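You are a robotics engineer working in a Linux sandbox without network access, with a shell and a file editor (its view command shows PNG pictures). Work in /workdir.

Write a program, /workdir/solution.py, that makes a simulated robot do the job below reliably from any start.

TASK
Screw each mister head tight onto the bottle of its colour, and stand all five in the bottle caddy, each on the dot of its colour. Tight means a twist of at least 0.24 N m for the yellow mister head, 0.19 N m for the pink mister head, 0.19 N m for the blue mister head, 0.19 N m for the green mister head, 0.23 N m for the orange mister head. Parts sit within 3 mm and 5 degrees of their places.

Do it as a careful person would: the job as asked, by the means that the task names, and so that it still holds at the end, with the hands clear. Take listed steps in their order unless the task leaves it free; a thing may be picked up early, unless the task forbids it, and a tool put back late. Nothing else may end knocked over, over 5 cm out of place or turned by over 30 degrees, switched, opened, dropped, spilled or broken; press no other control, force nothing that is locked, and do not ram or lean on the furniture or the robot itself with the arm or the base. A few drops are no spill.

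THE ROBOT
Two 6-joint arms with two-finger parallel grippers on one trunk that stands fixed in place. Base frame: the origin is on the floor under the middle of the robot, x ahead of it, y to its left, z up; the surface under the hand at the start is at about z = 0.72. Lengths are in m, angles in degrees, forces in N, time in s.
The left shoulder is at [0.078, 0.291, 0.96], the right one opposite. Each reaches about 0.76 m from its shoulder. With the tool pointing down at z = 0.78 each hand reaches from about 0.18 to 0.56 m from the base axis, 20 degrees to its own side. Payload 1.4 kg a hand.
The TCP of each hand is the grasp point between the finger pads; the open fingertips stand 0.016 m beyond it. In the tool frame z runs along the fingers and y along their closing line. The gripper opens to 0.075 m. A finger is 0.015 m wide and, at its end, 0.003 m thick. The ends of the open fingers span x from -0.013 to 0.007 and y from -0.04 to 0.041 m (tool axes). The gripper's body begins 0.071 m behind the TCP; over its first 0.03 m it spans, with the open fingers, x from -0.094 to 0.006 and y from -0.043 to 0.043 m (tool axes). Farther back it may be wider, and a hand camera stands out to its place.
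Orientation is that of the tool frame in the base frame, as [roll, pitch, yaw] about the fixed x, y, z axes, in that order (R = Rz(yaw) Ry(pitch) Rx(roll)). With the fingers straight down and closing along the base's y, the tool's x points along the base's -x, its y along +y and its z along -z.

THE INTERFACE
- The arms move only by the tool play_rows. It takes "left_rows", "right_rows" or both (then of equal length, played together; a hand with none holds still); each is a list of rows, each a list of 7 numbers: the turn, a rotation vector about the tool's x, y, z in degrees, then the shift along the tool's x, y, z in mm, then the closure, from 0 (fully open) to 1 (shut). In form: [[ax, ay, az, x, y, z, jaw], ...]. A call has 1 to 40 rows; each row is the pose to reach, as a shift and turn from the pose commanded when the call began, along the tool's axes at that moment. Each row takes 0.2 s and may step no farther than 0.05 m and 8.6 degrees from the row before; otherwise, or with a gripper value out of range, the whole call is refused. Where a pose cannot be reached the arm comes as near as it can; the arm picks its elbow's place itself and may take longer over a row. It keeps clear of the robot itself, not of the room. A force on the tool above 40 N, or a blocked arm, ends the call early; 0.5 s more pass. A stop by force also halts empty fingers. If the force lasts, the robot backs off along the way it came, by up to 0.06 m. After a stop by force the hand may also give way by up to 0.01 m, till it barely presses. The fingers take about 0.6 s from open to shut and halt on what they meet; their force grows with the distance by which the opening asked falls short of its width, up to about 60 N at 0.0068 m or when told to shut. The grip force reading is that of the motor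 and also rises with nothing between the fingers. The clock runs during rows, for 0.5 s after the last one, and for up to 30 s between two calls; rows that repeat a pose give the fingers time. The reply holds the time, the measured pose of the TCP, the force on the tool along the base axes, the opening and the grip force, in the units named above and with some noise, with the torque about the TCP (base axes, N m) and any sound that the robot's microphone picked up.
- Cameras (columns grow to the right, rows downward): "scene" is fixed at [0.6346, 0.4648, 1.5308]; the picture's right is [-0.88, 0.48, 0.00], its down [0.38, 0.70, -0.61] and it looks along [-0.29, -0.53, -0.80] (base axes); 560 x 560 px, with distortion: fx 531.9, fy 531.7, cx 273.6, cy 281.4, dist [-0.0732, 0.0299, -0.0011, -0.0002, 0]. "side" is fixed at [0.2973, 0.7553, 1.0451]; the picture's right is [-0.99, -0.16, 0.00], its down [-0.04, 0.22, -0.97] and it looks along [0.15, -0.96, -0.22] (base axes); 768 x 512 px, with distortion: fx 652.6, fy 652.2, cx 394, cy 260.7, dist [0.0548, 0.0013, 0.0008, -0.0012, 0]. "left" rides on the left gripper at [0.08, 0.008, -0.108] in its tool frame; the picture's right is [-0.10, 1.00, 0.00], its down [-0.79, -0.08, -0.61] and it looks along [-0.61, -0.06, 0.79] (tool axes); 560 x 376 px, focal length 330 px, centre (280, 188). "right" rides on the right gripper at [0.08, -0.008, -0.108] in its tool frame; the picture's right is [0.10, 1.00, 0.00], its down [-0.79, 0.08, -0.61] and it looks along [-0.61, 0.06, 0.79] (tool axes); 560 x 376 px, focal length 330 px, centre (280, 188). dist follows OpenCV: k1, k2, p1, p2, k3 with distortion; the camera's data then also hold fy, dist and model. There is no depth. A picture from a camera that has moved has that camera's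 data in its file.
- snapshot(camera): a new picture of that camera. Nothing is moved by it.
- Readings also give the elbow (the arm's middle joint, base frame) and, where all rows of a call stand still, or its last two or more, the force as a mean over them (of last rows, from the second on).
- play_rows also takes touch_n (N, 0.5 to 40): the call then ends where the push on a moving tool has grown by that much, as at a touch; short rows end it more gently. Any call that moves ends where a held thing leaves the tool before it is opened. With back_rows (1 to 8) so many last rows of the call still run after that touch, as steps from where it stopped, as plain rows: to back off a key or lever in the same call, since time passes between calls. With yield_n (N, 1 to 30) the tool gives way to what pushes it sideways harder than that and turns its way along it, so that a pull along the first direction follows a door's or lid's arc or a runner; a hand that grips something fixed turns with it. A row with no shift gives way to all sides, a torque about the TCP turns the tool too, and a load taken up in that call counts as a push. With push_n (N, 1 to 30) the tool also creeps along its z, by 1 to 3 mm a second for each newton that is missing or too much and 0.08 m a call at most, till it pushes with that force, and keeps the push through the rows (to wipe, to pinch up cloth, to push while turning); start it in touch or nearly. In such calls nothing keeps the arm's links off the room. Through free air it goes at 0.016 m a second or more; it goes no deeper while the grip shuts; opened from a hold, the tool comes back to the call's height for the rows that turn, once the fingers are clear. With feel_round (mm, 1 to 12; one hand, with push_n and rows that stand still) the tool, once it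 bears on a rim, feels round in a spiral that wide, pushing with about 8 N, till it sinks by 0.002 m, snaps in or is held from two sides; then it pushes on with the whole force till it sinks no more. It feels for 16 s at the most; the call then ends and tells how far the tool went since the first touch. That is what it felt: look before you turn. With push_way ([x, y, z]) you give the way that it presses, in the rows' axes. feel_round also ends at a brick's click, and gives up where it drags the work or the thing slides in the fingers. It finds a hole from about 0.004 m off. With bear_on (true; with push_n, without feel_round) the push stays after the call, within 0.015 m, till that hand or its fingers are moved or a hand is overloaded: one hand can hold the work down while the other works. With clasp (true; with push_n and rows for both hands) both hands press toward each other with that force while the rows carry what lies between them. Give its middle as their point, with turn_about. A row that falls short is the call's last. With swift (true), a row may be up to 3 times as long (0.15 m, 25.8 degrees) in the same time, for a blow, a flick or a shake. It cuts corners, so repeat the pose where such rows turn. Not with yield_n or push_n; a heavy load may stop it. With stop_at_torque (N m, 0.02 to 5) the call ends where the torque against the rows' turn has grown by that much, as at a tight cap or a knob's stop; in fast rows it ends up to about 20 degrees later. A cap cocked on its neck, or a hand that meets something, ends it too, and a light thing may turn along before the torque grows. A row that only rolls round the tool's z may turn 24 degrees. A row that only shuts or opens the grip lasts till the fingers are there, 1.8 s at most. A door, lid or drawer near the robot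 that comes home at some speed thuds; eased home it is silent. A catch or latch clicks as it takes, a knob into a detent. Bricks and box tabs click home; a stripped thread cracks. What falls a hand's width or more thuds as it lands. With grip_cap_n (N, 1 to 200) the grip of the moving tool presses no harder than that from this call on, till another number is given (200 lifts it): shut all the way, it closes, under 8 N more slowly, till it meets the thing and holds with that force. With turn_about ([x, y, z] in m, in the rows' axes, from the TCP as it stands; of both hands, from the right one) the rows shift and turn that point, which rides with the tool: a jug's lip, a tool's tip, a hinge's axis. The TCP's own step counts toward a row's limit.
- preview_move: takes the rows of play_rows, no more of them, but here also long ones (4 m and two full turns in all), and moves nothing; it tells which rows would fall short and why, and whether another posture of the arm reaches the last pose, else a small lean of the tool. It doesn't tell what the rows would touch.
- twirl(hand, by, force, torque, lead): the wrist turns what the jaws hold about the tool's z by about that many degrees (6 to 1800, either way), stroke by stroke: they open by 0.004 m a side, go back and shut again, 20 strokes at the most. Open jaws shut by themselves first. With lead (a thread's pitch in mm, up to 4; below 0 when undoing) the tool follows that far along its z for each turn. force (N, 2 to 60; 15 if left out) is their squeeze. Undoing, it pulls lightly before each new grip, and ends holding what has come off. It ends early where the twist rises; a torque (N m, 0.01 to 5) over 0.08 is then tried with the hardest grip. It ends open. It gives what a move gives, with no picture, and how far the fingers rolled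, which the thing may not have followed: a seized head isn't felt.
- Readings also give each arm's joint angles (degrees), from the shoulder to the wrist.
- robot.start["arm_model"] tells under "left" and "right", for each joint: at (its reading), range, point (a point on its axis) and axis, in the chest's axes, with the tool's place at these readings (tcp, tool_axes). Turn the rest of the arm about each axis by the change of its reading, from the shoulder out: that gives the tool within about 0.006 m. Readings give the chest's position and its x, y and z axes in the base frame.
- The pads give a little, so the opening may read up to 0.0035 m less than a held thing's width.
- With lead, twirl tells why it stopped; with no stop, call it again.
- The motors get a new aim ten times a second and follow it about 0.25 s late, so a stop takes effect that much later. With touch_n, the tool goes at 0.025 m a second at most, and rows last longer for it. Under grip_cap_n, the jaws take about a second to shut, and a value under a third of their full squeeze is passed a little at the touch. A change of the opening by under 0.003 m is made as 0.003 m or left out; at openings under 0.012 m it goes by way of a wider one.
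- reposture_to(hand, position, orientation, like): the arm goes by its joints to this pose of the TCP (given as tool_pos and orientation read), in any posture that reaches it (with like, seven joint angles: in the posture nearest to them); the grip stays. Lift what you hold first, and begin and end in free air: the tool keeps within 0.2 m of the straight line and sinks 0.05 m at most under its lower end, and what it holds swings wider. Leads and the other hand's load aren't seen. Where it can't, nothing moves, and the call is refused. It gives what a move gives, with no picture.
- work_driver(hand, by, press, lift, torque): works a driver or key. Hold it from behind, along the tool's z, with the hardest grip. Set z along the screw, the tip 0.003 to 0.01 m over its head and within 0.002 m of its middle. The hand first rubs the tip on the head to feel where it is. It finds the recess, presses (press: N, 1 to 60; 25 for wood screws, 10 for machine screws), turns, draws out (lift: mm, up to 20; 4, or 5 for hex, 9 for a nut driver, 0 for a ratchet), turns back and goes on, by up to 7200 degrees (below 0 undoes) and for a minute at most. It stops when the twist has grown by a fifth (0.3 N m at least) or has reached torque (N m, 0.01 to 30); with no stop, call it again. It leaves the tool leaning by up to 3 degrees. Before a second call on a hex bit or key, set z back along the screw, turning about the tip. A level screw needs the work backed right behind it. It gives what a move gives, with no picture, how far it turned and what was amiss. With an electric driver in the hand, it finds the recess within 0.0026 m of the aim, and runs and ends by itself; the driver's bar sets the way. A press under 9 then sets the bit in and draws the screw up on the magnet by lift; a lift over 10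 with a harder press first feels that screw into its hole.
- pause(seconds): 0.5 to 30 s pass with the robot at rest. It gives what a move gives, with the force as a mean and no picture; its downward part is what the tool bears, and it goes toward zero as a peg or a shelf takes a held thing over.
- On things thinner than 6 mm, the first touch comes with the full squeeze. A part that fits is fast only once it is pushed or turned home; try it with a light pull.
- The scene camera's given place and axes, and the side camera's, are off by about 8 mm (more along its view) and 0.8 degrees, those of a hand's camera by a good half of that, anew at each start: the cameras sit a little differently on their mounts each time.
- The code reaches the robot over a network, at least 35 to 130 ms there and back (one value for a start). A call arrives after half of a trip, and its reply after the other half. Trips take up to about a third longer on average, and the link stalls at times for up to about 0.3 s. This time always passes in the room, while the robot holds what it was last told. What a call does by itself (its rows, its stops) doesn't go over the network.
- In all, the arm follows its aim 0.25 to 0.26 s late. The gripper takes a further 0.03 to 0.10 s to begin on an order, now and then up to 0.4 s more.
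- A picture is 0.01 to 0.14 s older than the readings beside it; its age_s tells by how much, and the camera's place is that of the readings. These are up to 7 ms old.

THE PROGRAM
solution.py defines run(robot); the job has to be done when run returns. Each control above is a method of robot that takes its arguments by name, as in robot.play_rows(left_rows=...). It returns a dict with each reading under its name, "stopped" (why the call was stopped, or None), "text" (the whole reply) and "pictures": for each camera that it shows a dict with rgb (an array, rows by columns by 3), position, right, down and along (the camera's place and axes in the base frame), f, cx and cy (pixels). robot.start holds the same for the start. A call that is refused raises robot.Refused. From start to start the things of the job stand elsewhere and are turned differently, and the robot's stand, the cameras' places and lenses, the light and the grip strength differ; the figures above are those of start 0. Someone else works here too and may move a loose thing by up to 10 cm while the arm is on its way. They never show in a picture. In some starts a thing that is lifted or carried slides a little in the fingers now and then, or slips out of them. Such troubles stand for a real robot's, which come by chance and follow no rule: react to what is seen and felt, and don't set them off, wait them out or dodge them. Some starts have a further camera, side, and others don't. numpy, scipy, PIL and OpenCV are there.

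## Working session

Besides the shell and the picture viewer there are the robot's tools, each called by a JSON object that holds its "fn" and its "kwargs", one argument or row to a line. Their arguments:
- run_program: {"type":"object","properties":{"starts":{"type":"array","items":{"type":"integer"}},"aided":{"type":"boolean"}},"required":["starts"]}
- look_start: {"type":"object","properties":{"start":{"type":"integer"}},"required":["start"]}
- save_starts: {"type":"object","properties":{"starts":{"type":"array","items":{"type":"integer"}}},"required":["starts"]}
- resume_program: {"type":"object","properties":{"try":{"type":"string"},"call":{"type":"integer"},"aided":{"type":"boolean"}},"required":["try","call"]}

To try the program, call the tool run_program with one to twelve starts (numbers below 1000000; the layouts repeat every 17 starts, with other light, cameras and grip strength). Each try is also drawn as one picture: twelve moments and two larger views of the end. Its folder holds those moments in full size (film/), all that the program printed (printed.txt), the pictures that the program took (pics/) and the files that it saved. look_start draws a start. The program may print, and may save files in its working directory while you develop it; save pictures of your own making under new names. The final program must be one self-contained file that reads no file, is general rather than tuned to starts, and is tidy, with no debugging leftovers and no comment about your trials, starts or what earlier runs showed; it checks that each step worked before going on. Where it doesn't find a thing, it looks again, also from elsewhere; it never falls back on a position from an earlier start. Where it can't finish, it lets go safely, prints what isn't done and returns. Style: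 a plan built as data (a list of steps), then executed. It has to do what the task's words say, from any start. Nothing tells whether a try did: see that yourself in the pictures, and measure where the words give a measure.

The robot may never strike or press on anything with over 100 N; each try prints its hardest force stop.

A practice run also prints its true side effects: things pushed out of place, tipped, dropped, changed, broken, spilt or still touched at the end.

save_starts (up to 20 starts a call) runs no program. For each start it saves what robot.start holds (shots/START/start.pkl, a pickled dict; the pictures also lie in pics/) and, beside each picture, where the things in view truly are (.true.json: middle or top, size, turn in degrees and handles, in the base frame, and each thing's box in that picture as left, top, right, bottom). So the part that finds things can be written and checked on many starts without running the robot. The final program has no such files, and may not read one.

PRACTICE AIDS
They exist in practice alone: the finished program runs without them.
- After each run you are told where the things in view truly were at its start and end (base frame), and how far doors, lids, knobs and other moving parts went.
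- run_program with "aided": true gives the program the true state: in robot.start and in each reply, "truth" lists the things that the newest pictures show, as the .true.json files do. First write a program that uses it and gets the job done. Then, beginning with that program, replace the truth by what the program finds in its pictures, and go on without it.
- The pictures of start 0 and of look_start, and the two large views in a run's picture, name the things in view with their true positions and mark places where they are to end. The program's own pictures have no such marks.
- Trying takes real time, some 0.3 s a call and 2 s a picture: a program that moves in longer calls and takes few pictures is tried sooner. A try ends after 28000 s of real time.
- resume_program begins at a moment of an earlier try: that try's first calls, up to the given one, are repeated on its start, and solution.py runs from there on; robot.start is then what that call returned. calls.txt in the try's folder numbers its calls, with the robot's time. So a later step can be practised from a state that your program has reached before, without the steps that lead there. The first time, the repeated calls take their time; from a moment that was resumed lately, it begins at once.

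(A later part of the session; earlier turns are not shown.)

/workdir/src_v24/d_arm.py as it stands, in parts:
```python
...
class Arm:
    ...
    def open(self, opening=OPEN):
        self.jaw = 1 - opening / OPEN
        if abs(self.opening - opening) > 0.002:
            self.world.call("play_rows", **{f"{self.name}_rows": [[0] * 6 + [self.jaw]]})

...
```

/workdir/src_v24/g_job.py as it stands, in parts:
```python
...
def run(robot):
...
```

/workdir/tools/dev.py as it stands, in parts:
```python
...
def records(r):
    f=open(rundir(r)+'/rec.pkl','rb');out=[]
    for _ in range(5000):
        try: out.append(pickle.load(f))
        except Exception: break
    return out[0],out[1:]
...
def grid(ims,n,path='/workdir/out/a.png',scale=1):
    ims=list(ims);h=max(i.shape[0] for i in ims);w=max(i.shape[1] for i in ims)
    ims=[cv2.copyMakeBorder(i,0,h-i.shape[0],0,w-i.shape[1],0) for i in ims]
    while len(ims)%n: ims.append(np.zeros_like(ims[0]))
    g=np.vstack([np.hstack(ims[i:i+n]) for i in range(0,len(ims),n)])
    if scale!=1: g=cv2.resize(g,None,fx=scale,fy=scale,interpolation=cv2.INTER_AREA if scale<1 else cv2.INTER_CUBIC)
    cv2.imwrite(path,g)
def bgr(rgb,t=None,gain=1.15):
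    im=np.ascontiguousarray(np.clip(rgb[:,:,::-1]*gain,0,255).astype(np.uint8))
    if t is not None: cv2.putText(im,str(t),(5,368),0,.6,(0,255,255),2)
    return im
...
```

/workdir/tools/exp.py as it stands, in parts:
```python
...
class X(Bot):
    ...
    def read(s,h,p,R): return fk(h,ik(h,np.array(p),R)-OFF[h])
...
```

{"fn": "run_program", "kwargs": {
  "starts": [901,902,903,904,905,906,907,908,909,910],
  "aided": true
}}

```text
start 901: the program ran to its end; ended at 1774 s after 890 calls; force stops 0; side effects: none; picture: runs/026_start901/film.png
truly, at the start (base frame, m): bottle caddy middle [0.396, 0.046, 0.74], turned -99.0 degrees; yellow mister bottle middle [0.342, 0.258, 0.766], turned -99.0 degrees; pink mister bottle middle [0.544, 0.097, 0.766], turned -114.0 degrees; blue mister bottle middle [0.257, 0.256, 0.766], turned -94.0 degrees; green mister bottle middle [0.544, 0.228, 0.766], turned -100.0 degrees; orange mister bottle middle [0.428, 0.247, 0.766], turned -102.0 degrees; yellow mister head middle [0.435, -0.18, 0.794], turned -90.0 degrees; pink mister head middle [0.31, -0.132, 0.794], turned 90.0 degrees; blue mister head middle [0.478, -0.133, 0.794], turned 90.0 degrees; green mister head middle [0.351, -0.179, 0.794], turned -90.0 degrees; orange mister head middle [0.394, -0.133, 0.794], turned 90.0 degrees; drip stand middle [0.394, -0.156, 0.768], turned -90.0 degrees; battery pack middle [0.418, 0.407, 0.736], turned -90.0 degrees; battery cover middle [0.414, 0.498, 0.727], turned -90.0 degrees; blue arcade button middle [0.483, 0.445, 0.734], turned -90.0 degrees; red arcade button middle [0.483, 0.509, 0.734], turned -90.0 degrees
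truly, at the end (base frame, m): bottle caddy middle [0.396, 0.046, 0.74], turned -99.0 degrees; yellow mister bottle middle [0.44, 0.109, 0.77], turned 49.0 degrees; pink mister bottle middle [0.43, 0.043, 0.77], turned -165.0 degrees; blue mister bottle middle [0.42, -0.026, 0.77], turned -7.0 degrees; green mister bottle middle [0.373, 0.118, 0.77], turned -30.0 degrees; orange mister bottle middle [0.353, -0.016, 0.77], turned -61.0 degrees; yellow mister head middle [0.449, 0.118, 0.795], turned -135.0 degrees; pink mister head middle [0.442, 0.039, 0.795], turned 165.0 degrees; blue mister head middle [0.423, -0.038, 0.795], turned 105.0 degrees; green mister head middle [0.367, 0.107, 0.795], turned 60.0 degrees; orange mister head middle [0.344, -0.007, 0.795], turned -45.0 degrees; battery pack middle [0.418, 0.407, 0.736], turned -90.0 degrees; battery cover middle [0.414, 0.498, 0.727], turned -90.0 degrees; blue arcade button middle [0.483, 0.445, 0.734], turned -90.0 degrees; red arcade button middle [0.483, 0.509, 0.734], turned -90.0 degrees; screen cloth middle [0.501, -0.467, 0.741], its own corners [[0.494, -0.351, 0.721], [0.483, -0.453, 0.721], [0.431, -0.604, 0.721], [0.548, -0.413, 0.747]], 26% lying open

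start 902: the program ran to its end; ended at 1360 s after 730 calls; force stops 0; side effects: none; picture: runs/026_start902/film.png
truly, at the start (base frame, m): bottle caddy middle [0.438, 0.045, 0.74], turned -89.0 degrees; yellow mister bottle middle [0.342, 0.258, 0.766], turned -99.0 degrees; pink mister bottle middle [0.57, 0.211, 0.766], turned -99.0 degrees; blue mister bottle middle [0.263, 0.213, 0.766], turned -67.0 degrees; green mister bottle middle [0.487, 0.258, 0.766], turned -99.0 degrees; orange mister bottle middle [0.414, 0.208, 0.766], turned -81.0 degrees; yellow mister head middle [0.487, -0.189, 0.794], turned -79.0 degrees; pink mister head middle [0.354, -0.168, 0.794], turned 101.0 degrees; blue mister head middle [0.519, -0.135, 0.794], turned 101.0 degrees; green mister head middle [0.404, -0.205, 0.794], turned -79.0 degrees; orange mister head middle [0.437, -0.151, 0.794], turned 101.0 degrees; battery pack middle [0.418, 0.407, 0.736], turned -90.0 degrees; battery cover middle [0.414, 0.498, 0.727], turned -90.0 degrees; blue arcade button middle [0.483, 0.445, 0.734], turned -90.0 degrees; red arcade button middle [0.483, 0.509, 0.734], turned -90.0 degrees; white arcade button middle [0.513, 0.385, 0.734], turned -90.0 degrees
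truly, at the end (base frame, m): bottle caddy middle [0.439, 0.046, 0.74], turned -89.0 degrees; yellow mister bottle middle [0.471, 0.114, 0.77], turned 59.0 degrees; pink mister bottle middle [0.472, 0.046, 0.77], turned 179.0 degrees; blue mister bottle middle [0.473, -0.023, 0.77], turned 3.0 degrees; green mister bottle middle [0.403, 0.112, 0.77], turned -57.0 degrees; orange mister bottle middle [0.405, -0.023, 0.77], turned 169.0 degrees; yellow mister head middle [0.475, 0.126, 0.795], turned -105.0 degrees; pink mister head middle [0.483, 0.039, 0.795], turned 150.0 degrees; blue mister head middle [0.484, -0.029, 0.795], turned 150.0 degrees; green mister head middle [0.397, 0.101, 0.795], turned 60.0 degrees; orange mister head middle [0.412, -0.034, 0.795], turned 120.0 degrees; battery pack middle [0.418, 0.407, 0.736], turned -90.0 degrees; battery cover middle [0.414, 0.498, 0.727], turned -90.0 degrees; blue arcade button middle [0.483, 0.445, 0.734], turned -90.0 degrees; screen cloth middle [0.501, -0.467, 0.741], its own corners [[0.494, -0.351, 0.721], [0.483, -0.453, 0.721], [0.431, -0.604, 0.721], [0.548, -0.413, 0.747]], 26% lying open; red arcade button middle [0.483, 0.509, 0.734], turned -90.0 degrees

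start 903: the program ran to its end; ended at 1304 s after 728 calls; force stops 0; side effects: none; picture: runs/026_start903/film.png
truly, at the start (base frame, m): bottle caddy middle [0.381, 0.044, 0.74], turned -99.0 degrees; yellow mister bottle middle [0.342, 0.258, 0.766], turned -99.0 degrees; pink mister bottle middle [0.574, 0.098, 0.766], turned -96.0 degrees; blue mister bottle middle [0.257, 0.232, 0.766], turned -72.0 degrees; green mister bottle middle [0.548, 0.183, 0.766], turned -69.0 degrees; orange mister bottle middle [0.413, 0.207, 0.766], turned -90.0 degrees; yellow mister head middle [0.495, -0.178, 0.794], turned -80.0 degrees; pink mister head middle [0.363, -0.153, 0.794], turned 100.0 degrees; blue mister head middle [0.528, -0.125, 0.794], turned 100.0 degrees; green mister head middle [0.412, -0.192, 0.794], turned -80.0 degrees; orange mister head middle [0.446, -0.139, 0.794], turned 100.0 degrees; drip stand middle [0.449, -0.162, 0.768], turned -80.0 degrees; screen cloth middle [0.501, -0.467, 0.741], its own corners [[0.494, -0.351, 0.721], [0.483, -0.453, 0.721], [0.431, -0.604, 0.721], [0.548, -0.413, 0.747]], 26% lying open; battery pack middle [0.418, 0.407, 0.736], turned -90.0 degrees; white arcade button middle [0.513, 0.385, 0.734], turned -90.0 degrees
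truly, at the end (base frame, m): bottle caddy middle [0.381, 0.044, 0.74], turned -99.0 degrees; yellow mister bottle middle [0.425, 0.106, 0.77], turned 59.0 degrees; pink mister bottle middle [0.415, 0.038, 0.77], turned -151.0 degrees; blue mister bottle middle [0.405, -0.028, 0.77], turned 136.0 degrees; green mister bottle middle [0.357, 0.117, 0.77], turned 92.0 degrees; orange mister bottle middle [0.338, -0.018, 0.77], turned 56.0 degrees; yellow mister head middle [0.432, 0.117, 0.795], turned -120.0 degrees; pink mister head middle [0.426, 0.032, 0.795], turned 150.0 degrees; blue mister head middle [0.411, -0.039, 0.795], turned 120.0 degrees; green mister head middle [0.345, 0.12, 0.795], turned -16.0 degrees; orange mister head middle [0.325, -0.018, 0.795], turned 0.0 degrees; battery pack middle [0.418, 0.407, 0.736], turned -90.0 degrees; blue arcade button middle [0.483, 0.445, 0.734], turned -90.0 degrees; screen cloth middle [0.501, -0.467, 0.741], its own corners [[0.494, -0.351, 0.721], [0.483, -0.453, 0.721], [0.431, -0.604, 0.721], [0.548, -0.413, 0.747]], 26% lying open; white arcade button middle [0.513, 0.385, 0.734], turned -90.0 degrees; drip stand middle [0.449, -0.162, 0.768], turned -80.0 degrees

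start 904: the program ran to its end; ended at 2579 s after 1295 calls; force stops 0; side effects: none; picture: runs/026_start904/film.png
truly, at the start (base frame, m): bottle caddy middle [0.39, 0.032, 0.74], turned -68.0 degrees; yellow mister bottle middle [0.342, 0.258, 0.766], turned -99.0 degrees; pink mister bottle middle [0.574, 0.24, 0.766], turned -67.0 degrees; blue mister bottle middle [0.258, 0.233, 0.766], turned -89.0 degrees; green mister bottle middle [0.487, 0.258, 0.766], turned -99.0 degrees; orange mister bottle middle [0.414, 0.208, 0.766], turned -81.0 degrees; yellow mister head middle [0.521, -0.203, 0.794], turned -94.0 degrees; pink mister head middle [0.398, -0.148, 0.794], turned 86.0 degrees; blue mister head middle [0.566, -0.159, 0.794], turned 86.0 degrees; green mister head middle [0.437, -0.197, 0.794], turned -94.0 degrees; orange mister head middle [0.482, -0.153, 0.794], turned 86.0 degrees; screen cloth middle [0.501, -0.467, 0.741], its own corners [[0.494, -0.351, 0.721], [0.483, -0.453, 0.721], [0.431, -0.604, 0.721], [0.548, -0.413, 0.747]], 26% lying open; battery pack middle [0.418, 0.407, 0.736], turned -90.0 degrees; white arcade button middle [0.513, 0.385, 0.734], turned -90.0 degrees; drip stand middle [0.481, -0.177, 0.768], turned -94.0 degrees; blue arcade button middle [0.483, 0.445, 0.734], turned -90.0 degrees
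truly, at the end (base frame, m): bottle caddy middle [0.39, 0.032, 0.74], turned -68.0 degrees; yellow mister bottle middle [0.397, 0.107, 0.77], turned -104.0 degrees; pink mister bottle middle [0.256, 0.107, 0.766], turned 85.0 degrees; blue mister bottle middle [0.447, -0.018, 0.77], turned 159.0 degrees; green mister bottle middle [0.334, 0.083, 0.77], turned -43.0 degrees; orange mister bottle middle [0.384, -0.042, 0.77], turned 49.0 degrees; yellow mister head middle [0.403, 0.118, 0.795], turned -120.0 degrees; pink mister head middle [0.261, 0.096, 0.797], turned 116.0 degrees; blue mister head middle [0.456, -0.027, 0.795], turned 136.0 degrees; green mister head middle [0.345, 0.076, 0.795], turned 151.0 degrees; orange mister head middle [0.375, -0.033, 0.795], turned -45.0 degrees; battery pack middle [0.418, 0.407, 0.736], turned -90.0 degrees; battery cover middle [0.414, 0.498, 0.727], turned -90.0 degrees; blue arcade button middle [0.483, 0.445, 0.734], turned -90.0 degrees; screen cloth middle [0.501, -0.467, 0.741], its own corners [[0.494, -0.351, 0.721], [0.483, -0.453, 0.721], [0.431, -0.604, 0.721], [0.548, -0.413, 0.747]], 26% lying open; red arcade button middle [0.483, 0.509, 0.734], turned -90.0 degrees

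start 905: the program ran to its end; ended at 1393 s after 718 calls; force stops 0; side effects: none; picture: runs/026_start905/film.png
truly, at the start (base frame, m): bottle caddy middle [0.395, 0.04, 0.74], turned -98.0 degrees; yellow mister bottle middle [0.342, 0.258, 0.766], turned -99.0 degrees; pink mister bottle middle [0.561, 0.144, 0.766], turned -100.0 degrees; blue mister bottle middle [0.263, 0.247, 0.766], turned -75.0 degrees; green mister bottle middle [0.494, 0.237, 0.766], turned -117.0 degrees; orange mister bottle middle [0.414, 0.208, 0.766], turned -81.0 degrees; yellow mister head middle [0.407, -0.195, 0.794], turned -97.0 degrees; pink mister head middle [0.288, -0.133, 0.794], turned 83.0 degrees; blue mister head middle [0.455, -0.154, 0.794], turned 83.0 degrees; green mister head middle [0.324, -0.184, 0.794], turned -97.0 degrees; orange mister head middle [0.371, -0.143, 0.794], turned 83.0 degrees; drip stand middle [0.368, -0.167, 0.768], turned -97.0 degrees; battery pack middle [0.418, 0.407, 0.736], turned -90.0 degrees; battery cover middle [0.414, 0.498, 0.727], turned -90.0 degrees; blue arcade button middle [0.483, 0.445, 0.734], turned -90.0 degrees; red arcade button middle [0.483, 0.509, 0.734], turned -90.0 degrees
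truly, at the end (base frame, m): bottle caddy middle [0.395, 0.04, 0.74], turned -98.0 degrees; yellow mister bottle middle [0.438, 0.103, 0.77], turned -116.0 degrees; pink mister bottle middle [0.429, 0.035, 0.77], turned -149.0 degrees; blue mister bottle middle [0.418, -0.031, 0.77], turned 159.0 degrees; green mister bottle middle [0.37, 0.112, 0.77], turned -61.0 degrees; orange mister bottle middle [0.35, -0.023, 0.77], turned 49.0 degrees; yellow mister head middle [0.441, 0.115, 0.795], turned -105.0 degrees; pink mister head middle [0.44, 0.029, 0.795], turned 150.0 degrees; blue mister head middle [0.424, -0.042, 0.795], turned 120.0 degrees; green mister head middle [0.364, 0.101, 0.795], turned 60.0 degrees; orange mister head middle [0.338, -0.023, 0.795], turned 0.0 degrees; battery pack middle [0.418, 0.407, 0.736], turned -90.0 degrees; blue arcade button middle [0.483, 0.445, 0.734], turned -90.0 degrees; screen cloth middle [0.501, -0.467, 0.741], its own corners [[0.494, -0.351, 0.721], [0.483, -0.453, 0.721], [0.431, -0.604, 0.721], [0.548, -0.413, 0.747]], 26% lying open; red arcade button middle [0.483, 0.509, 0.734], turned -90.0 degrees; drip stand middle [0.368, -0.167, 0.768], turned -97.0 degrees

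start 906: the program ran to its end; ended at 1306 s after 712 calls; force stops 0; side effects: mi pink head on the floor; picture: runs/026_start906/film.png
truly, at the start (base frame, m): bottle caddy middle [0.375, 0.046, 0.74], turned -92.0 degrees; yellow mister bottle middle [0.34, 0.253, 0.766], turned -94.0 degrees; pink mister bottle middle [0.525, 0.153, 0.766], turned -87.0 degrees; blue mister bottle middle [0.26, 0.233, 0.766], turned -71.0 degrees; green mister bottle middle [0.508, 0.259, 0.766], turned -113.0 degrees; orange mister bottle middle [0.413, 0.235, 0.766], turned -86.0 degrees; yellow mister head middle [0.529, -0.17, 0.794], turned -87.0 degrees; pink mister head middle [0.4, -0.13, 0.794], turned 93.0 degrees; blue mister head middle [0.568, -0.121, 0.794], turned 93.0 degrees; green mister head middle [0.445, -0.175, 0.794], turned -87.0 degrees; orange mister head middle [0.484, -0.126, 0.794], turned 93.0 degrees; battery cover middle [0.414, 0.498, 0.727], turned -90.0 degrees; battery pack middle [0.418, 0.407, 0.736], turned -90.0 degrees; screen cloth middle [0.501, -0.467, 0.741], its own corners [[0.494, -0.351, 0.721], [0.483, -0.453, 0.721], [0.431, -0.604, 0.721], [0.548, -0.413, 0.747]], 26% lying open; blue arcade button middle [0.483, 0.445, 0.734], turned -90.0 degrees; red arcade button middle [0.483, 0.509, 0.734], turned -90.0 degrees
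truly, at the end (base frame, m): bottle caddy middle [0.375, 0.046, 0.74], turned -92.0 degrees; yellow mister bottle middle [0.411, 0.113, 0.77], turned -114.0 degrees; pink mister bottle middle [0.256, -0.089, 0.766], turned -135.0 degrees; blue mister bottle middle [0.406, -0.022, 0.77], turned 152.0 degrees; green mister bottle middle [0.342, 0.115, 0.77], turned 33.0 degrees; orange mister bottle middle [0.338, -0.021, 0.77], turned 135.0 degrees; yellow mister head middle [0.418, 0.124, 0.795], turned -120.0 degrees; pink mister head middle [-0.383, -0.956, 0.018], turned 101.0 degrees; blue mister head middle [0.412, -0.033, 0.795], turned 121.0 degrees; green mister head middle [0.33, 0.118, 0.795], turned -15.0 degrees; orange mister head middle [0.344, -0.032, 0.795], turned 120.0 degrees; battery pack middle [0.418, 0.407, 0.736], turned -90.0 degrees; battery cover middle [0.414, 0.498, 0.727], turned -90.0 degrees; blue arcade button middle [0.483, 0.445, 0.734], turned -90.0 degrees; screen cloth middle [0.501, -0.467, 0.741], its own corners [[0.494, -0.351, 0.721], [0.483, -0.453, 0.721], [0.431, -0.604, 0.721], [0.548, -0.413, 0.747]], 26% lying open; red arcade button middle [0.483, 0.509, 0.734], turned -90.0 degrees

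start 907: the program ran to its end; ended at 1532 s after 814 calls; force stops 4, the hardest at 54 N; side effects: none; picture: runs/026_start907/film.png
truly, at the start (base frame, m): bottle caddy middle [0.479, 0.045, 0.74], turned -94.0 degrees; yellow mister bottle middle [0.442, 0.233, 0.766], turned -87.0 degrees; pink mister bottle middle [0.657, 0.097, 0.766], turned -101.0 degrees; blue mister bottle middle [0.354, 0.24, 0.766], turned -89.0 degrees; green mister bottle middle [0.591, 0.269, 0.766], turned -92.0 degrees; orange mister bottle middle [0.515, 0.204, 0.766], turned -91.0 degrees; yellow mister head middle [0.484, -0.168, 0.794], turned -86.0 degrees; pink mister head middle [0.355, -0.13, 0.794], turned 94.0 degrees; blue mister head middle [0.523, -0.119, 0.794], turned 94.0 degrees; green mister head middle [0.4, -0.174, 0.794], turned -86.0 degrees; orange mister head middle [0.439, -0.124, 0.794], turned 94.0 degrees; drip stand middle [0.44, -0.148, 0.768], turned -86.0 degrees; battery cover middle [0.514, 0.498, 0.727], turned -90.0 degrees; battery pack middle [0.518, 0.407, 0.736], turned -90.0 degrees; blue arcade button middle [0.583, 0.445, 0.734], turned -90.0 degrees; red arcade button middle [0.583, 0.509, 0.734], turned -90.0 degrees
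truly, at the end (base frame, m): bottle caddy middle [0.479, 0.045, 0.74], turned -94.0 degrees; yellow mister bottle middle [0.518, 0.111, 0.77], turned 25.0 degrees; pink mister bottle middle [0.513, 0.042, 0.77], turned -134.0 degrees; blue mister bottle middle [0.508, -0.026, 0.77], turned 179.0 degrees; green mister bottle middle [0.45, 0.116, 0.77], turned -142.0 degrees; orange mister bottle middle [0.44, -0.021, 0.77], turned 115.0 degrees; yellow mister head middle [0.53, 0.107, 0.795], turned 165.0 degrees; pink mister head middle [0.524, 0.036, 0.795], turned 150.0 degrees; blue mister head middle [0.501, -0.037, 0.795], turned 60.0 degrees; green mister head middle [0.437, 0.116, 0.795], turned 0.0 degrees; orange mister head middle [0.432, -0.012, 0.795], turned -45.0 degrees; battery pack middle [0.518, 0.407, 0.736], turned -90.0 degrees; drip stand middle [0.44, -0.148, 0.768], turned -87.0 degrees; blue arcade button middle [0.583, 0.445, 0.734], turned -90.0 degrees; screen cloth middle [0.601, -0.467, 0.741], its own corners [[0.594, -0.351, 0.721], [0.583, -0.453, 0.721], [0.531, -0.604, 0.721], [0.648, -0.413, 0.747]], 26% lying open; white arcade button middle [0.613, 0.385, 0.734], turned -90.0 degrees

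start 908: the program ran to its end; ended at 1687 s after 817 calls; force stops 0; side effects: mi pink head is still touched; picture: runs/026_start908/film.png
truly, at the start (base frame, m): bottle caddy middle [0.403, 0.051, 0.74], turned -88.0 degrees; yellow mister bottle middle [0.342, 0.258, 0.766], turned -99.0 degrees; pink mister bottle middle [0.596, 0.111, 0.766], turned -114.0 degrees; blue mister bottle middle [0.264, 0.208, 0.766], turned -104.0 degrees; green mister bottle middle [0.502, 0.209, 0.766], turned -78.0 degrees; orange mister bottle middle [0.414, 0.208, 0.766], turned -81.0 degrees; yellow mister head middle [0.455, -0.181, 0.794], turned -81.0 degrees; pink mister head middle [0.323, -0.154, 0.794], turned 99.0 degrees; blue mister head middle [0.489, -0.129, 0.794], turned 99.0 degrees; green mister head middle [0.372, -0.194, 0.794], turned -81.0 degrees; orange mister head middle [0.406, -0.141, 0.794], turned 99.0 degrees; drip stand middle [0.41, -0.164, 0.768], turned -81.0 degrees; battery pack middle [0.418, 0.407, 0.736], turned -90.0 degrees; white arcade button middle [0.513, 0.385, 0.734], turned -90.0 degrees; blue arcade button middle [0.483, 0.445, 0.734], turned -90.0 degrees; white arcade button middle [0.578, 0.385, 0.734], turned -90.0 degrees
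truly, at the end (base frame, m): bottle caddy middle [0.403, 0.051, 0.74], turned -88.0 degrees; yellow mister bottle middle [0.435, 0.12, 0.77], turned 50.0 degrees; pink mister bottle middle [0.256, 0.024, 0.77], turned -1.0 degrees; blue mister bottle middle [0.44, -0.015, 0.77], turned 54.0 degrees; green mister bottle middle [0.366, 0.119, 0.77], turned 123.0 degrees; orange mister bottle middle [0.373, -0.018, 0.77], turned 76.0 degrees; yellow mister head middle [0.441, 0.131, 0.795], turned -119.0 degrees; pink mister head middle [0.214, -0.003, 0.822], turned 38.0 degrees; blue mister head middle [0.446, -0.026, 0.795], turned 121.0 degrees; green mister head middle [0.354, 0.122, 0.795], turned -15.0 degrees; orange mister head middle [0.379, -0.029, 0.795], turned 121.0 degrees; battery pack middle [0.418, 0.407, 0.736], turned -90.0 degrees; battery cover middle [0.414, 0.498, 0.727], turned -90.0 degrees; blue arcade button middle [0.483, 0.445, 0.734], turned -90.0 degrees; screen cloth middle [0.501, -0.467, 0.741], its own corners [[0.494, -0.351, 0.721], [0.483, -0.453, 0.721], [0.431, -0.604, 0.721], [0.548, -0.413, 0.747]], 26% lying open; red arcade button middle [0.483, 0.509, 0.734], turned -90.0 degrees

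start 909: the program ran to its end; ended at 1734 s after 913 calls; force stops 0; side effects: none; picture: runs/026_start909/film.png
truly, at the start (base frame, m): bottle caddy middle [0.389, 0.04, 0.74], turned -87.0 degrees; yellow mister bottle middle [0.342, 0.258, 0.766], turned -99.0 degrees; pink mister bottle middle [0.524, 0.118, 0.766], turned -87.0 degrees; blue mister bottle middle [0.26, 0.233, 0.766], turned -71.0 degrees; green mister bottle middle [0.507, 0.232, 0.766], turned -115.0 degrees; orange mister bottle middle [0.422, 0.225, 0.766], turned -92.0 degrees; yellow mister head middle [0.505, -0.178, 0.794], turned -91.0 degrees; pink mister head middle [0.38, -0.128, 0.794], turned 89.0 degrees; blue mister head middle [0.548, -0.132, 0.794], turned 89.0 degrees; green mister head middle [0.421, -0.176, 0.794], turned -91.0 degrees; orange mister head middle [0.464, -0.13, 0.794], turned 89.0 degrees; battery pack middle [0.418, 0.407, 0.736], turned -90.0 degrees; battery cover middle [0.414, 0.498, 0.727], turned -90.0 degrees; blue arcade button middle [0.483, 0.445, 0.734], turned -90.0 degrees; red arcade button middle [0.483, 0.509, 0.734], turned -90.0 degrees; white arcade button middle [0.513, 0.385, 0.734], turned -90.0 degrees
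truly, at the end (base frame, m): bottle caddy middle [0.389, 0.04, 0.74], turned -87.0 degrees; yellow mister bottle middle [0.421, 0.109, 0.77], turned 10.0 degrees; pink mister bottle middle [0.255, -0.001, 0.766], turned -148.0 degrees; blue mister bottle middle [0.426, -0.026, 0.77], turned 73.0 degrees; green mister bottle middle [0.352, 0.106, 0.77], turned 136.0 degrees; orange mister bottle middle [0.359, -0.03, 0.77], turned -82.0 degrees; yellow mister head middle [0.427, 0.12, 0.795], turned -120.0 degrees; pink mister head middle [0.324, -0.485, 0.746], turned 79.0 degrees; blue mister head middle [0.429, -0.039, 0.795], turned 104.0 degrees; green mister head middle [0.34, 0.106, 0.795], turned 0.0 degrees; orange mister head middle [0.353, -0.019, 0.795], turned -60.0 degrees; battery pack middle [0.418, 0.407, 0.736], turned -90.0 degrees; battery cover middle [0.414, 0.498, 0.727], turned -90.0 degrees; blue arcade button middle [0.483, 0.445, 0.734], turned -90.0 degrees; screen cloth middle [0.501, -0.467, 0.741], its own corners [[0.494, -0.351, 0.721], [0.483, -0.453, 0.721], [0.431, -0.604, 0.721], [0.548, -0.413, 0.747]], 26% lying open; red arcade button middle [0.483, 0.509, 0.734], turned -90.0 degrees

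start 910: the program ran to its end; ended at 2353 s after 1165 calls; force stops 0; side effects: none; picture: runs/026_start910/film.png
truly, at the start (base frame, m): bottle caddy middle [0.407, 0.036, 0.74], turned -79.0 degrees; yellow mister bottle middle [0.343, 0.239, 0.766], turned -95.0 degrees; pink mister bottle middle [0.567, 0.146, 0.766], turned -79.0 degrees; blue mister bottle middle [0.257, 0.222, 0.766], turned -77.0 degrees; green mister bottle middle [0.573, 0.235, 0.766], turned -107.0 degrees; orange mister bottle middle [0.427, 0.243, 0.766], turned -96.0 degrees; yellow mister head middle [0.426, -0.182, 0.794], turned -86.0 degrees; pink mister head middle [0.297, -0.143, 0.794], turned 94.0 degrees; blue mister head middle [0.465, -0.132, 0.794], turned 94.0 degrees; green mister head middle [0.342, -0.187, 0.794], turned -86.0 degrees; orange mister head middle [0.381, -0.138, 0.794], turned 94.0 degrees; battery pack middle [0.418, 0.407, 0.736], turned -90.0 degrees; battery cover middle [0.414, 0.498, 0.727], turned -90.0 degrees; screen cloth middle [0.501, -0.467, 0.741], its own corners [[0.494, -0.351, 0.721], [0.483, -0.453, 0.721], [0.431, -0.604, 0.721], [0.548, -0.413, 0.747]], 26% lying open; blue arcade button middle [0.483, 0.445, 0.734], turned -90.0 degrees; red arcade button middle [0.483, 0.509, 0.734], turned -90.0 degrees
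truly, at the end (base frame, m): bottle caddy middle [0.407, 0.036, 0.74], turned -79.0 degrees; yellow mister bottle middle [0.427, 0.109, 0.77], turned 21.0 degrees; pink mister bottle middle [0.253, -0.044, 0.766], turned -180.0 degrees; blue mister bottle middle [0.453, -0.024, 0.77], turned -21.0 degrees; green mister bottle middle [0.362, 0.096, 0.77], turned -5.0 degrees; orange mister bottle middle [0.386, -0.037, 0.77], turned 79.0 degrees; yellow mister head middle [0.433, 0.12, 0.795], turned -120.0 degrees; pink mister head middle [0.128, 0.119, 0.064], turned -152.0 degrees; blue mister head middle [0.462, -0.033, 0.795], turned 135.0 degrees; green mister head middle [0.352, 0.105, 0.795], turned -44.0 degrees; orange mister head middle [0.374, -0.04, 0.795], turned 16.0 degrees; battery pack middle [0.418, 0.407, 0.736], turned -90.0 degrees; battery cover middle [0.414, 0.498, 0.727], turned -90.0 degrees; blue arcade button middle [0.483, 0.445, 0.734], turned -90.0 degrees; screen cloth middle [0.501, -0.467, 0.741], its own corners [[0.494, -0.351, 0.721], [0.483, -0.453, 0.721], [0.431, -0.604, 0.721], [0.548, -0.413, 0.747]], 26% lying open; red arcade button middle [0.483, 0.509, 0.734], turned -90.0 degrees
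```

```bash
cd /workdir; cp out/final_v24.py solution.py; timeout 60 python tools/drops.py 026 all | cut -c1-700
```

```text
===== 901 890 calls 890 real 1609 cpu 288
  ye r0.75/87 T.238,.2,.748,-81,88 83:no_way_to_carry_bottle_was l[40/13 c0.7] l[80/60 c0.4] 592:DROP10 r0.70/172 T.3,.116,.778,99,172 l[-53/58 c0.7] OK
  bl 194:DROP5 r0.51/177 T.354,-.146,.791,-76,178 242:no_way_to_carry_head_was_f 785:head_could_not_be_grasped r[-53/60 c0.6] OK
  gr 265:DROP3 r0.30/108 r0.69/173 T.277,.009,.778,82,172 r[-53/53 c0.6] OK
===== 902 730 calls 730 real 1222 cpu 149
  ye 55:DROP4 r0.64/172 T.486,-.115,.79,111,172 l[-53/51 c0.7] 113:head_could_not_be_handed_o l*[-53/80 c0.0] OK
  gr 425:DROP10 r0.68/99 T.286,-.267,.738,-165,99 r[-53/26 c0.4] OK
  or 591:DROP6 r0.76/121 T.388,-.058,.759,-35,121 r[-53/52 c0.4] OK
===== 903 728 calls 728 real 1231 cpu 148
  bl 245:DROP7 r0.78/57 T.377,-.014,.755,114,57 OK
  gr 421:DROP9 r0.66/7 T.346,-.136,.806,-23,7 OK
  or 582:DROP6 r0.73/84 T.316,-.078,.741,81,84 r[-53/9 c1.8] OK
===== 904 1295 calls 1295 real 2045 cpu 360
  ye 58:DROP3 r0.00/81 r0.00/92 r0.00/102 r0.54/99 T.48,-.193,.75,-66,99 r[-30/52 c1.2] OK
  pi 266:DROP0 r0.76/24 T.261,.003,.797,172,24 314:no_way_to_carry_bottle_was r[80/10 c7.1] 825:head_is_not_where_it_was r0.26/140 r0.35/145 r0.63/25 T.261,.1,.797,122,25 r[80/0 c5.2] 926:head_is_not_where_it_was r0.66/25 T.244,-.013,.797,-40,25 r[80/0 c3.5] 1000:head_is_not_where_it_was r0.71/25 T.257,.098,.797,94,25 r[80/0 c4.3] 1073:head_is_not_where_it_was r0.74/24 T.24,-.017,.797,-4,24 r[80/0 c2.9] 1154:head_is_not_where_it_was
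  gr 456:DROP9 r0.64/162 T.183,-.116,.776,112,162 r[-30/18 c1.4] 547:head_could_not_be_handed_o r*[-30/70 c0.0] OK
  or 688:head_could_not_be_lined_up 711:head_could_not_be_lined_up 734:head_could_not_be_lined_up 756:head_could_not_be_lined_up 780:head_could_not_be_lined_up 783:STOP  the force on the tool OK 1263:mister_stands_2.3_mm_off_i OK
===== 905 718 calls 718 real 1276 cpu 179
  ye 56:DROP5 r0.66/100 T.326,-.222,.739,1,100 r[04/4 c1.7] r[-53/25 c0.4] OK
  bl 333:DROP5 r0.66/112 T.383,-.063,.763,168,112 r[-53/37 c0.7] OK
  gr 497:DROP3 r0.68/20 T.306,-.175,.841,-56,20 OK
===== 906 712 calls 712 real 1161 cpu 155
  pi 175:DROP2 T-.383,-.956,.018,101,99 219:head_was_not_found T-.383,-.956,.018,101,99 262:head_was_not_found
  bl 285:DROP1 r0.54/172 T.526,-.141,.79,-93,172 r[-53/53 c0.8] OK
  gr 453:DROP3 r0.70/115 T.445,-.117,.755,-3,116 l[-53/57 c1.8] OK
===== 907 814 calls 814 real 1373 cpu 186
  ye 57:DROP4 r0.60/172 T.45,.043,.782,-45,172 l[-53/51 c0.6] OK
  pi 223:DROP0 r0.66/0 T.35,-.129,.794,74,0 OK
  gr 479:DROP7 r0.59/80 T.407,-.162,.758,-10,81 537:STOP  the force on the tool 547:STOP  the force on the tool 557:STOP  the force on the tool 567:STOP  the force on the tool 683:STOP  the force on the tool 693:STOP  the force on the tool r[-30/49 c3.0] OK
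===== 908 817 calls 817 real 1601 cpu 272
  pi 157:DROP7 T.368,-.035,.767,-96,91 193:bottle_is_not_where_it_was r0.00/107 r0.79/68 T.304,-.028,.76,-128,67 r0.72/90 T.368,-.035,.767,-96,91 r[80/29 c2.4] 336:head_is_not_where_it_was r0.25/127 r0.00/117 T.219,.013,.828,0,42 387:head_was_not_found
  bl 395:DROP7 r0.55/95 T.483,-.073,.743,-74,95 l[-53/40 c0.4] OK
  gr 562:DROP4 r0.31/16 r0.29/15 r0.60/19 T.345,-.18,.783,-57,19 OK
===== 909 913 calls 913 real 1399 cpu 186
  ye 59:DROP4 r0.62/100 T.502,-.083,.751,4,99 r[-53/13 c0.5] OK
  pi 236:DROP3 r0.00/0 T.324,-.485,.746,79,81 282:head_was_not_found r0.22/30 T.324,-.485,.746,79,81 323:head_was_not_found
  bl 354:head_is_not_where_it_was r0.66/7 T.547,-.134,.806,72,7 405:DROP4 r0.60/84 T.595,-.147,.746,-7,85 l[-53/54 c0.9] 498:head_could_not_be_handed_o l*[-53/86 c0.0] 504:head_could_not_be_handed_o l*[-53/87 c0.0] 510:head_could_not_be_handed_o 513:STOP  the force on the tool 761:head_is_not_where_it_was r0.67/94 T.596,-.154,.739,-2,95 r[-53/41 c1.0] OK
===== 910 1165 calls 1165 real 1678 cpu 259
  pi 169:DROP0 T.259,-.037,.743,-174,104 206:bottle_is_not_where_it_was r0.74/87 T.244,.009,.748,-175,88 r0.75/104 T.259,-.037,.743,-174,104 332:head_is_not_where_it_was r0.74/24 T.251,.092,.797,3,25 l[80/0 c4.4] 416:head_is_not_where_it_was r0.73/23 T.243,-.043,.797,27,23 r[80/0 c5.5] 498:head_is_not_where_it_was r0.71/23 T.254,.097,.797,-32,23 l[80/0 c5.3] 1010:bottle_is_not_where_it_was r0.00/99 r0.74/87 T.279,.028,.748,-14,88 l[40/3 c0.6] 1118:head_is_not_where_it_was T.128,.119,.064,-152,99 1161:head_was_not_found
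  bl 525:DROP5 r0.79/99 T.247,-.089,.738,115,99 r[-53/11 c1.5] OK
  or 802:DROP7 r0.73/138 T.355,-.074,.77,-90,138 l[-30/36 c0.7] OK
```

```bash
cd /workdir; d=runs/026_start904; awk '$1>=262 && $1<=316' $d/out.txt | cut -c1-170 | uniq | head -24; echo ...; awk '$1>=660 && $1<=790' $d/out.txt | cut -c1-200 | grep -v watch | awk 'NR<14 || NR>52' | head -30; echo; d=runs/026_start907; awk '$1>=520 && $1<=549' $d/out.txt | cut -c1-200; grep -h "TRUE" runs/023*/out.txt | grep -E ", 2[0-9]\)" | head
```

```text
264    carry right  h 0.041 pitch 0 twist 0 cost 0.08 w 0.018 goal [0.256 0.003] heading 140
266    watch left 1.39 -60 68 -50 0.36
266    INJECT drop of the pink head row 0
268 seat head: the pink head slipped out of the right hand
306 ## 7 find_parts pink t 574.2
306    watch left 1.7 -30 20 -50 0.25
308    watch left 2.01 -135 44 0 0.25
311    watch right 1.9 120 44 0 0.25
313    watch right 2.35 45 44 50 0.3
314    recognise the pink head 0.7552 [0.253 0.003 0.81 ] 23.7761
314    TRUE ([0.261, 0.003, 0.797], 172.0, 24)
314 ## 8 bring_bottle pink t 656.8
314 bring bottle: no way to carry the pink bottle was found
314 ## 8 bring_bottle pink t 656.8
314 bring bottle: no way to carry the pink bottle was found
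314 ## 8 bring_bottle pink t 656.8
314 bring bottle: no way to carry the pink bottle was found
314 ## 8 bring_bottle pink t 656.8
314 bring bottle: no way to carry the pink bottle was found
...
660 ## 27 seat_head orange t 1291.7
660    grasp r or-h d[-0.2 -5.9 0.1] tilt 1.8 e[ 0.1 -23.6 0.4] T4
664    carry right  h 0.041 pitch 20 twist 0 cost 0.15 w 0.0182 goal [ 0.296 -0.098] heading 125
670    line_up rl or-b UNSEEN | or-h* UNSEEN
673    line_up rl or-b d[-0.7 -0.5 0. ] tilt 0.0 e[0.6 -0.7 -0.2] T0 | or-h* UNSEEN
677    line_up rl or-b d[-0.7 0.1 -0. ] tilt 0.0 e[-0.2 -0.5 -0.2] T0 | or-h* UNSEEN
680    line_up rl or-b d[0.9 0.5 0. ] tilt 0.0 e[0.7 -0.1 -0.2] T0 | or-h* UNSEEN
683    line_up rl or-b d[-0.9 -0.6 -0. ] tilt 0.0 e[-0.2 -0.6 -0.2] T0 | or-h* UNSEEN
687    line_up rl or-b d[0.8 0.4 0. ] tilt 0.0 e[0.6 -0.3 -0.2] T0 | or-h* UNSEEN
688 seat head: the orange head could not be lined up with the orange bottle
688 ## 27 seat_head orange t 1357.6
688    carry right held h 0.041 pitch 20 twist 0 cost 0.01 w 0.018 goal [ 0.296 -0.098] heading 125
695    line_up rl or-b UNSEEN | or-h* UNSEEN

522    watch left 2.61 -105 44 25 0.3
524    watch left 2.89 0 44 -25 0.25
525    recognise the green head 0.5938 [ 0.415 -0.163  0.748] 80.3919
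525    TRUE ([0.407, -0.162, 0.758], -10.0, 81)
530 ## 21 seat_head green t 985.2
530    grasp r gr-h UNSEEN
532    watch right 1.04 -15 44 50 0.25
533    search r gr-h d[-0. -1.7 -0.4] tilt 80.2 e[1. -2.9 0. ] T81
536    grasp r gr-h UNSEEN
537    stopped: stopped in row 7 (right hand): the force on the tool passed its limit at 45 N (the readings are from after the
537 seat head: the right arm was stopped: stopped in row 7 (right hand): the force on the tool passed its limit at 45 N (the readings are from after the stop); the commanded pose is now the measured o
540 ## 21 seat_head green t 1022.0
540    grasp r gr-h UNSEEN
542    watch right 1.05 -15 44 50 0.25
543    search r gr-h d[-0. 0. -0.2] tilt 80.1 e[-0. -2.9 -0.2] T81
546    grasp r gr-h UNSEEN
547    stopped: stopped in row 7 (right hand): the force on the tool passed its limit at 46 N (the readings are from after the
547 seat head: the right arm was stopped: stopped in row 7 (right hand): the force on the tool passed its limit at 46 N (the readings are from after the stop); the commanded pose is now the measured o
270    TRUE ([0.263, -0.011, 0.804], 131.0, 25)
```

```bash
cd /workdir; d=runs/026_start908; awk '$1>=155 && $1<=390' $d/out.txt | cut -c1-200 | grep -v watch | uniq | head -50; ls $d/film
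```

```text
157    carry right  h 0.041 pitch 0 twist 0 cost 0.05 w 0.018 goal [0.258 0.001] heading 140
157    INJECT drop of the pink head row 7
159 seat head: the pink head slipped out of the right hand
193 ## 7 find_parts pink t 303.9
193    TRUE ([0.368, -0.035, 0.767], -96.0, 91)
193 find parts: the pink bottle is not where it was
226 ## 7 find_parts pink t 355.7
235    recognise the pink bottle 0.0 [ 0.421 -0.057  0.773] 107.0105
245    recognise the pink bottle 0.7884 [ 0.262 -0.015  0.741] 67.5171
245    TRUE ([0.304, -0.028, 0.76], -128.0, 67)
287    recognise the pink head 0.7157 [ 0.371 -0.05   0.776] 90.4231
287    TRUE ([0.368, -0.035, 0.767], -96.0, 91)
292 ## 8 bring_bottle pink t 541.3
292    grasp r pi-b d[0.8 0.1 -0.1] tilt 67.3 e[1. -0.6 -1. ] T67
295    carry right  h 0.080 pitch 29 twist 0 cost 2.37 w 0.0295 goal [ 0.632 -0.072] heading -35
297    set_down r pi-b* d[3.7 2.4 -0.3] tilt 87.2 e[-0.5 0.7 -1.4] T87
304    set_down r pi-b d[3.8 1.8 -3. ] tilt 87.9 e[0.2 0.9 -0. ] T88
306    grasp r pi-b d[0.5 -2.5 -0.4] tilt 88.4 e[-0.1 -1.6 -0.8] T88
311    carry right  h 0.080 pitch 40 twist 0 cost 0.77 w 0.0295 goal [0.257 0.02 ] heading -35
314    set_down r pi-b* d[1.5 0.4 -1.1] tilt 0.9 e[1.2 -1.1 0.7] T2
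320    set_down r pi-b d[-1.4 0.1 0. ] tilt 0.0 e[1.2 -1.3 -1.2] T3
324 ## 9 seat_head pink t 637.2
324    grasp l pi-h UNSEEN
328    search r pi-h UNSEEN
330    search r pi-h UNSEEN
334    search l pi-h UNSEEN
336    search l pi-h UNSEEN
336 seat head: the pink head is not where it was
369 ## 7 find_parts pink t 680.6
377    recognise the pink head 0.2492 [0.209 0.005 0.853] 127.3271
387    recognise the pink head 0.0 [0.369 0.034 0.869] 117.2738
387    TRUE ([0.219, 0.013, 0.828], 0.0, 42)
387 find parts: the pink head was not found
387 ## 7 find_parts pink t 804.6
387 find parts: the pink head given up
00_0s.png
01_39s.png
02_127s.png
03_180s.png
04_251s.png
05_390s.png
06_558s.png
07_874s.png
08_1021s.png
09_1193s.png
10_1475s.png
11_1687s.png
```

```bash
cd /workdir; python - <<'E'
exec(open('/workdir/tools/dev.py').read())
def pic(run,n):
    st,R=records(run)
    nm,k,r=[x for x in R[:n] if x[0]=='snapshot'][-1]
    return bgr(r['pictures'][k['camera']]['rgb'],f"{run[-3:]} {n}")
grid([pic('026_start908',n) for n in (283,292,324,373)]+[pic('026_start904',n) for n in (311,660,673)]+[pic('026_start907',n) for n in (524,536)],3,scale=.8)
E
```

```text
(no output)
```

View /workdir/out/a.png

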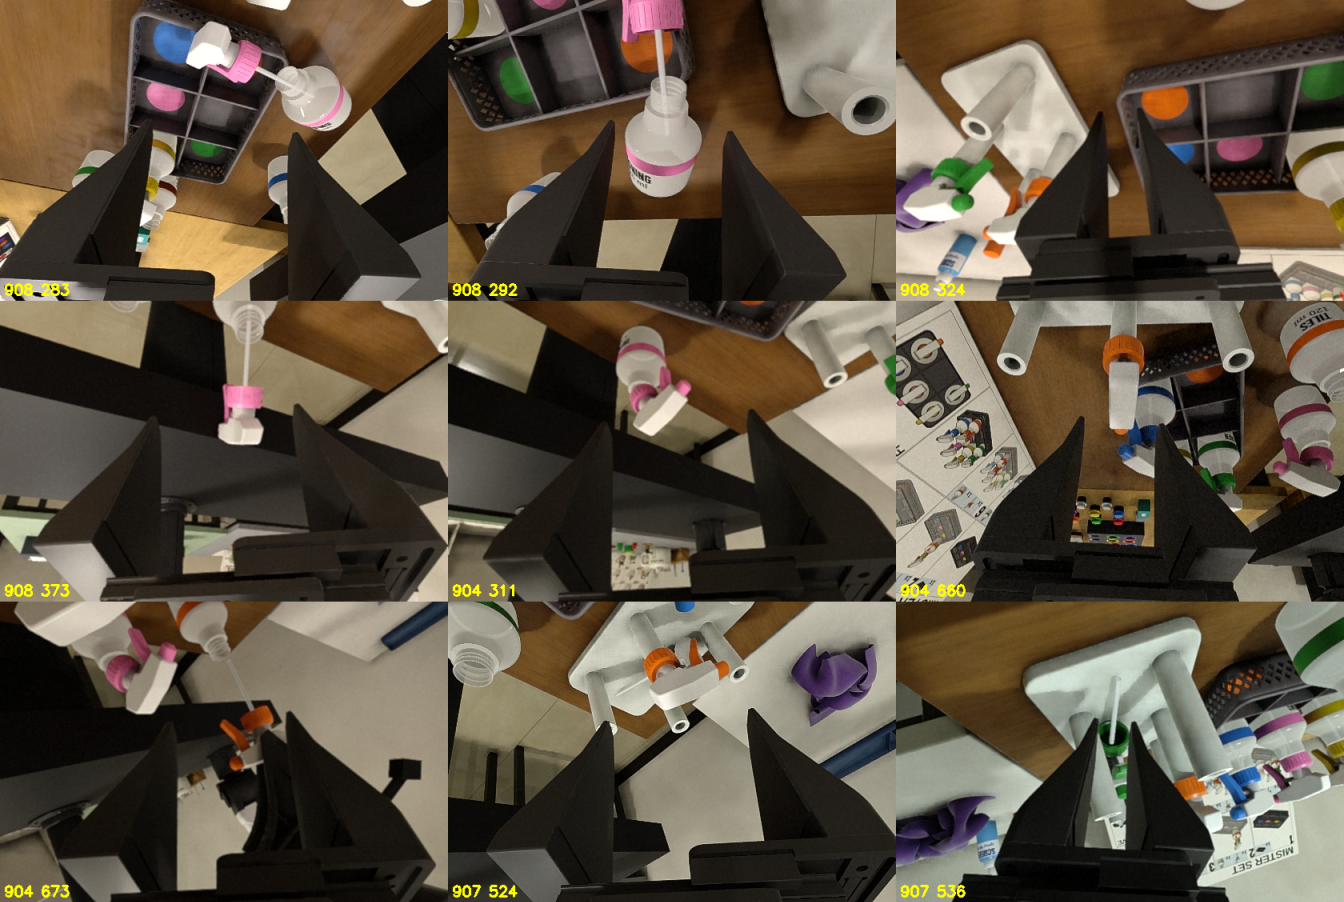

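```bash
cd /workdir; for x in "902 100 125" "904 535 556" "909 485 516"; do set -- $x; awk -v a=$2 -v b=$3 '$1>=a && $1<=b' runs/026_start$1/out.txt | cut -c1-150 | grep -v -e watch -e '##'; echo; done; python - <<'E'
exec(open('/workdir/tools/dev.py').read())
def pics(run,a,b):
    st,R=records(run)
    return [bgr(r['pictures'][k['camera']]['rgb'],f"{run[-3:]} {n+1}") for n,(nm,k,r) in enumerate(R) if nm=='snapshot' and a<=n+1<=b]
grid(pics('026_start902',108,113)[-2:]+pics('026_start904',540,547)[-2:]+pics('026_start909',492,498)[-2:],3,scale=.8)
E
```

```text
100    recognise the yellow head 0.6399 [ 0.48  -0.104  0.782] 171.6625
100    TRUE ([0.486, -0.115, 0.79], 111.0, 172)
103    grasp l ye-h d[-3.4 3.1 0.1] tilt 171.6 e[-3.1 3.7 1.4] T172
107    carry left  h -0.053 pitch 51 twist 0 cost 0.73 w 0.0032 goal [ 0.477 -0.1  ] heading -22
113    hand_over lr ye-h* UNSEEN
113 seat head: the yellow head could not be handed over
113    carry left held h -0.053 pitch 80 twist 0 cost 0.00 w 0.0032 goal [ 0.399 -0.038] heading 19
119    hand_over lr ye-h* d[1.4 -2.6 -3.3] tilt 77.5 e[-0.6 3.1 1.1] T77
123    carry right held h 0.041 pitch 0 twist 0 cost 0.02 w 0.0181 goal [ 0.265 -0.001] heading 140

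540    carry right  h -0.030 pitch 18 twist 0 cost 1.45 w 0.0028 goal [ 0.18  -0.107] heading -8
547    hand_over rl gr-h* UNSEEN
547 seat head: the green head could not be handed over
547    carry right held h -0.030 pitch 70 twist 0 cost 0.00 w 0.0028 goal [0.345 0.054] heading 148
553    hand_over rl gr-h* d[-0.7 1.6 -1.5] tilt 69.4 e[0.4 0.2 -1.7] T70

485    search l bl-h d[8. 11.1 -1.1] tilt 81.9 e[5.5 9.8 11.1] T80
488    grasp l bl-h UNSEEN
492    carry left  h -0.053 pitch 54 twist 0 cost 0.88 w 0.0028 goal [ 0.616 -0.143] heading -119
498    hand_over lr bl-h* UNSEEN
498 seat head: the blue head could not be handed over
498    carry left held h -0.053 pitch 86 twist 0 cost 0.00 w 0.0028 goal [ 0.408 -0.057] heading -166
504    hand_over lr bl-h* UNSEEN
504 seat head: the blue head could not be handed over
504    carry left held h -0.053 pitch 87 twist 0 cost 0.00 w 0.0028 goal [ 0.344 -0.046] heading -162
510    hand_over lr bl-h* UNSEEN
510 seat head: the blue head could not be handed over
513    stopped: stopped in row 14 (left hand): the force on the tool changed by as much as was asked; the commanded pose now l
```

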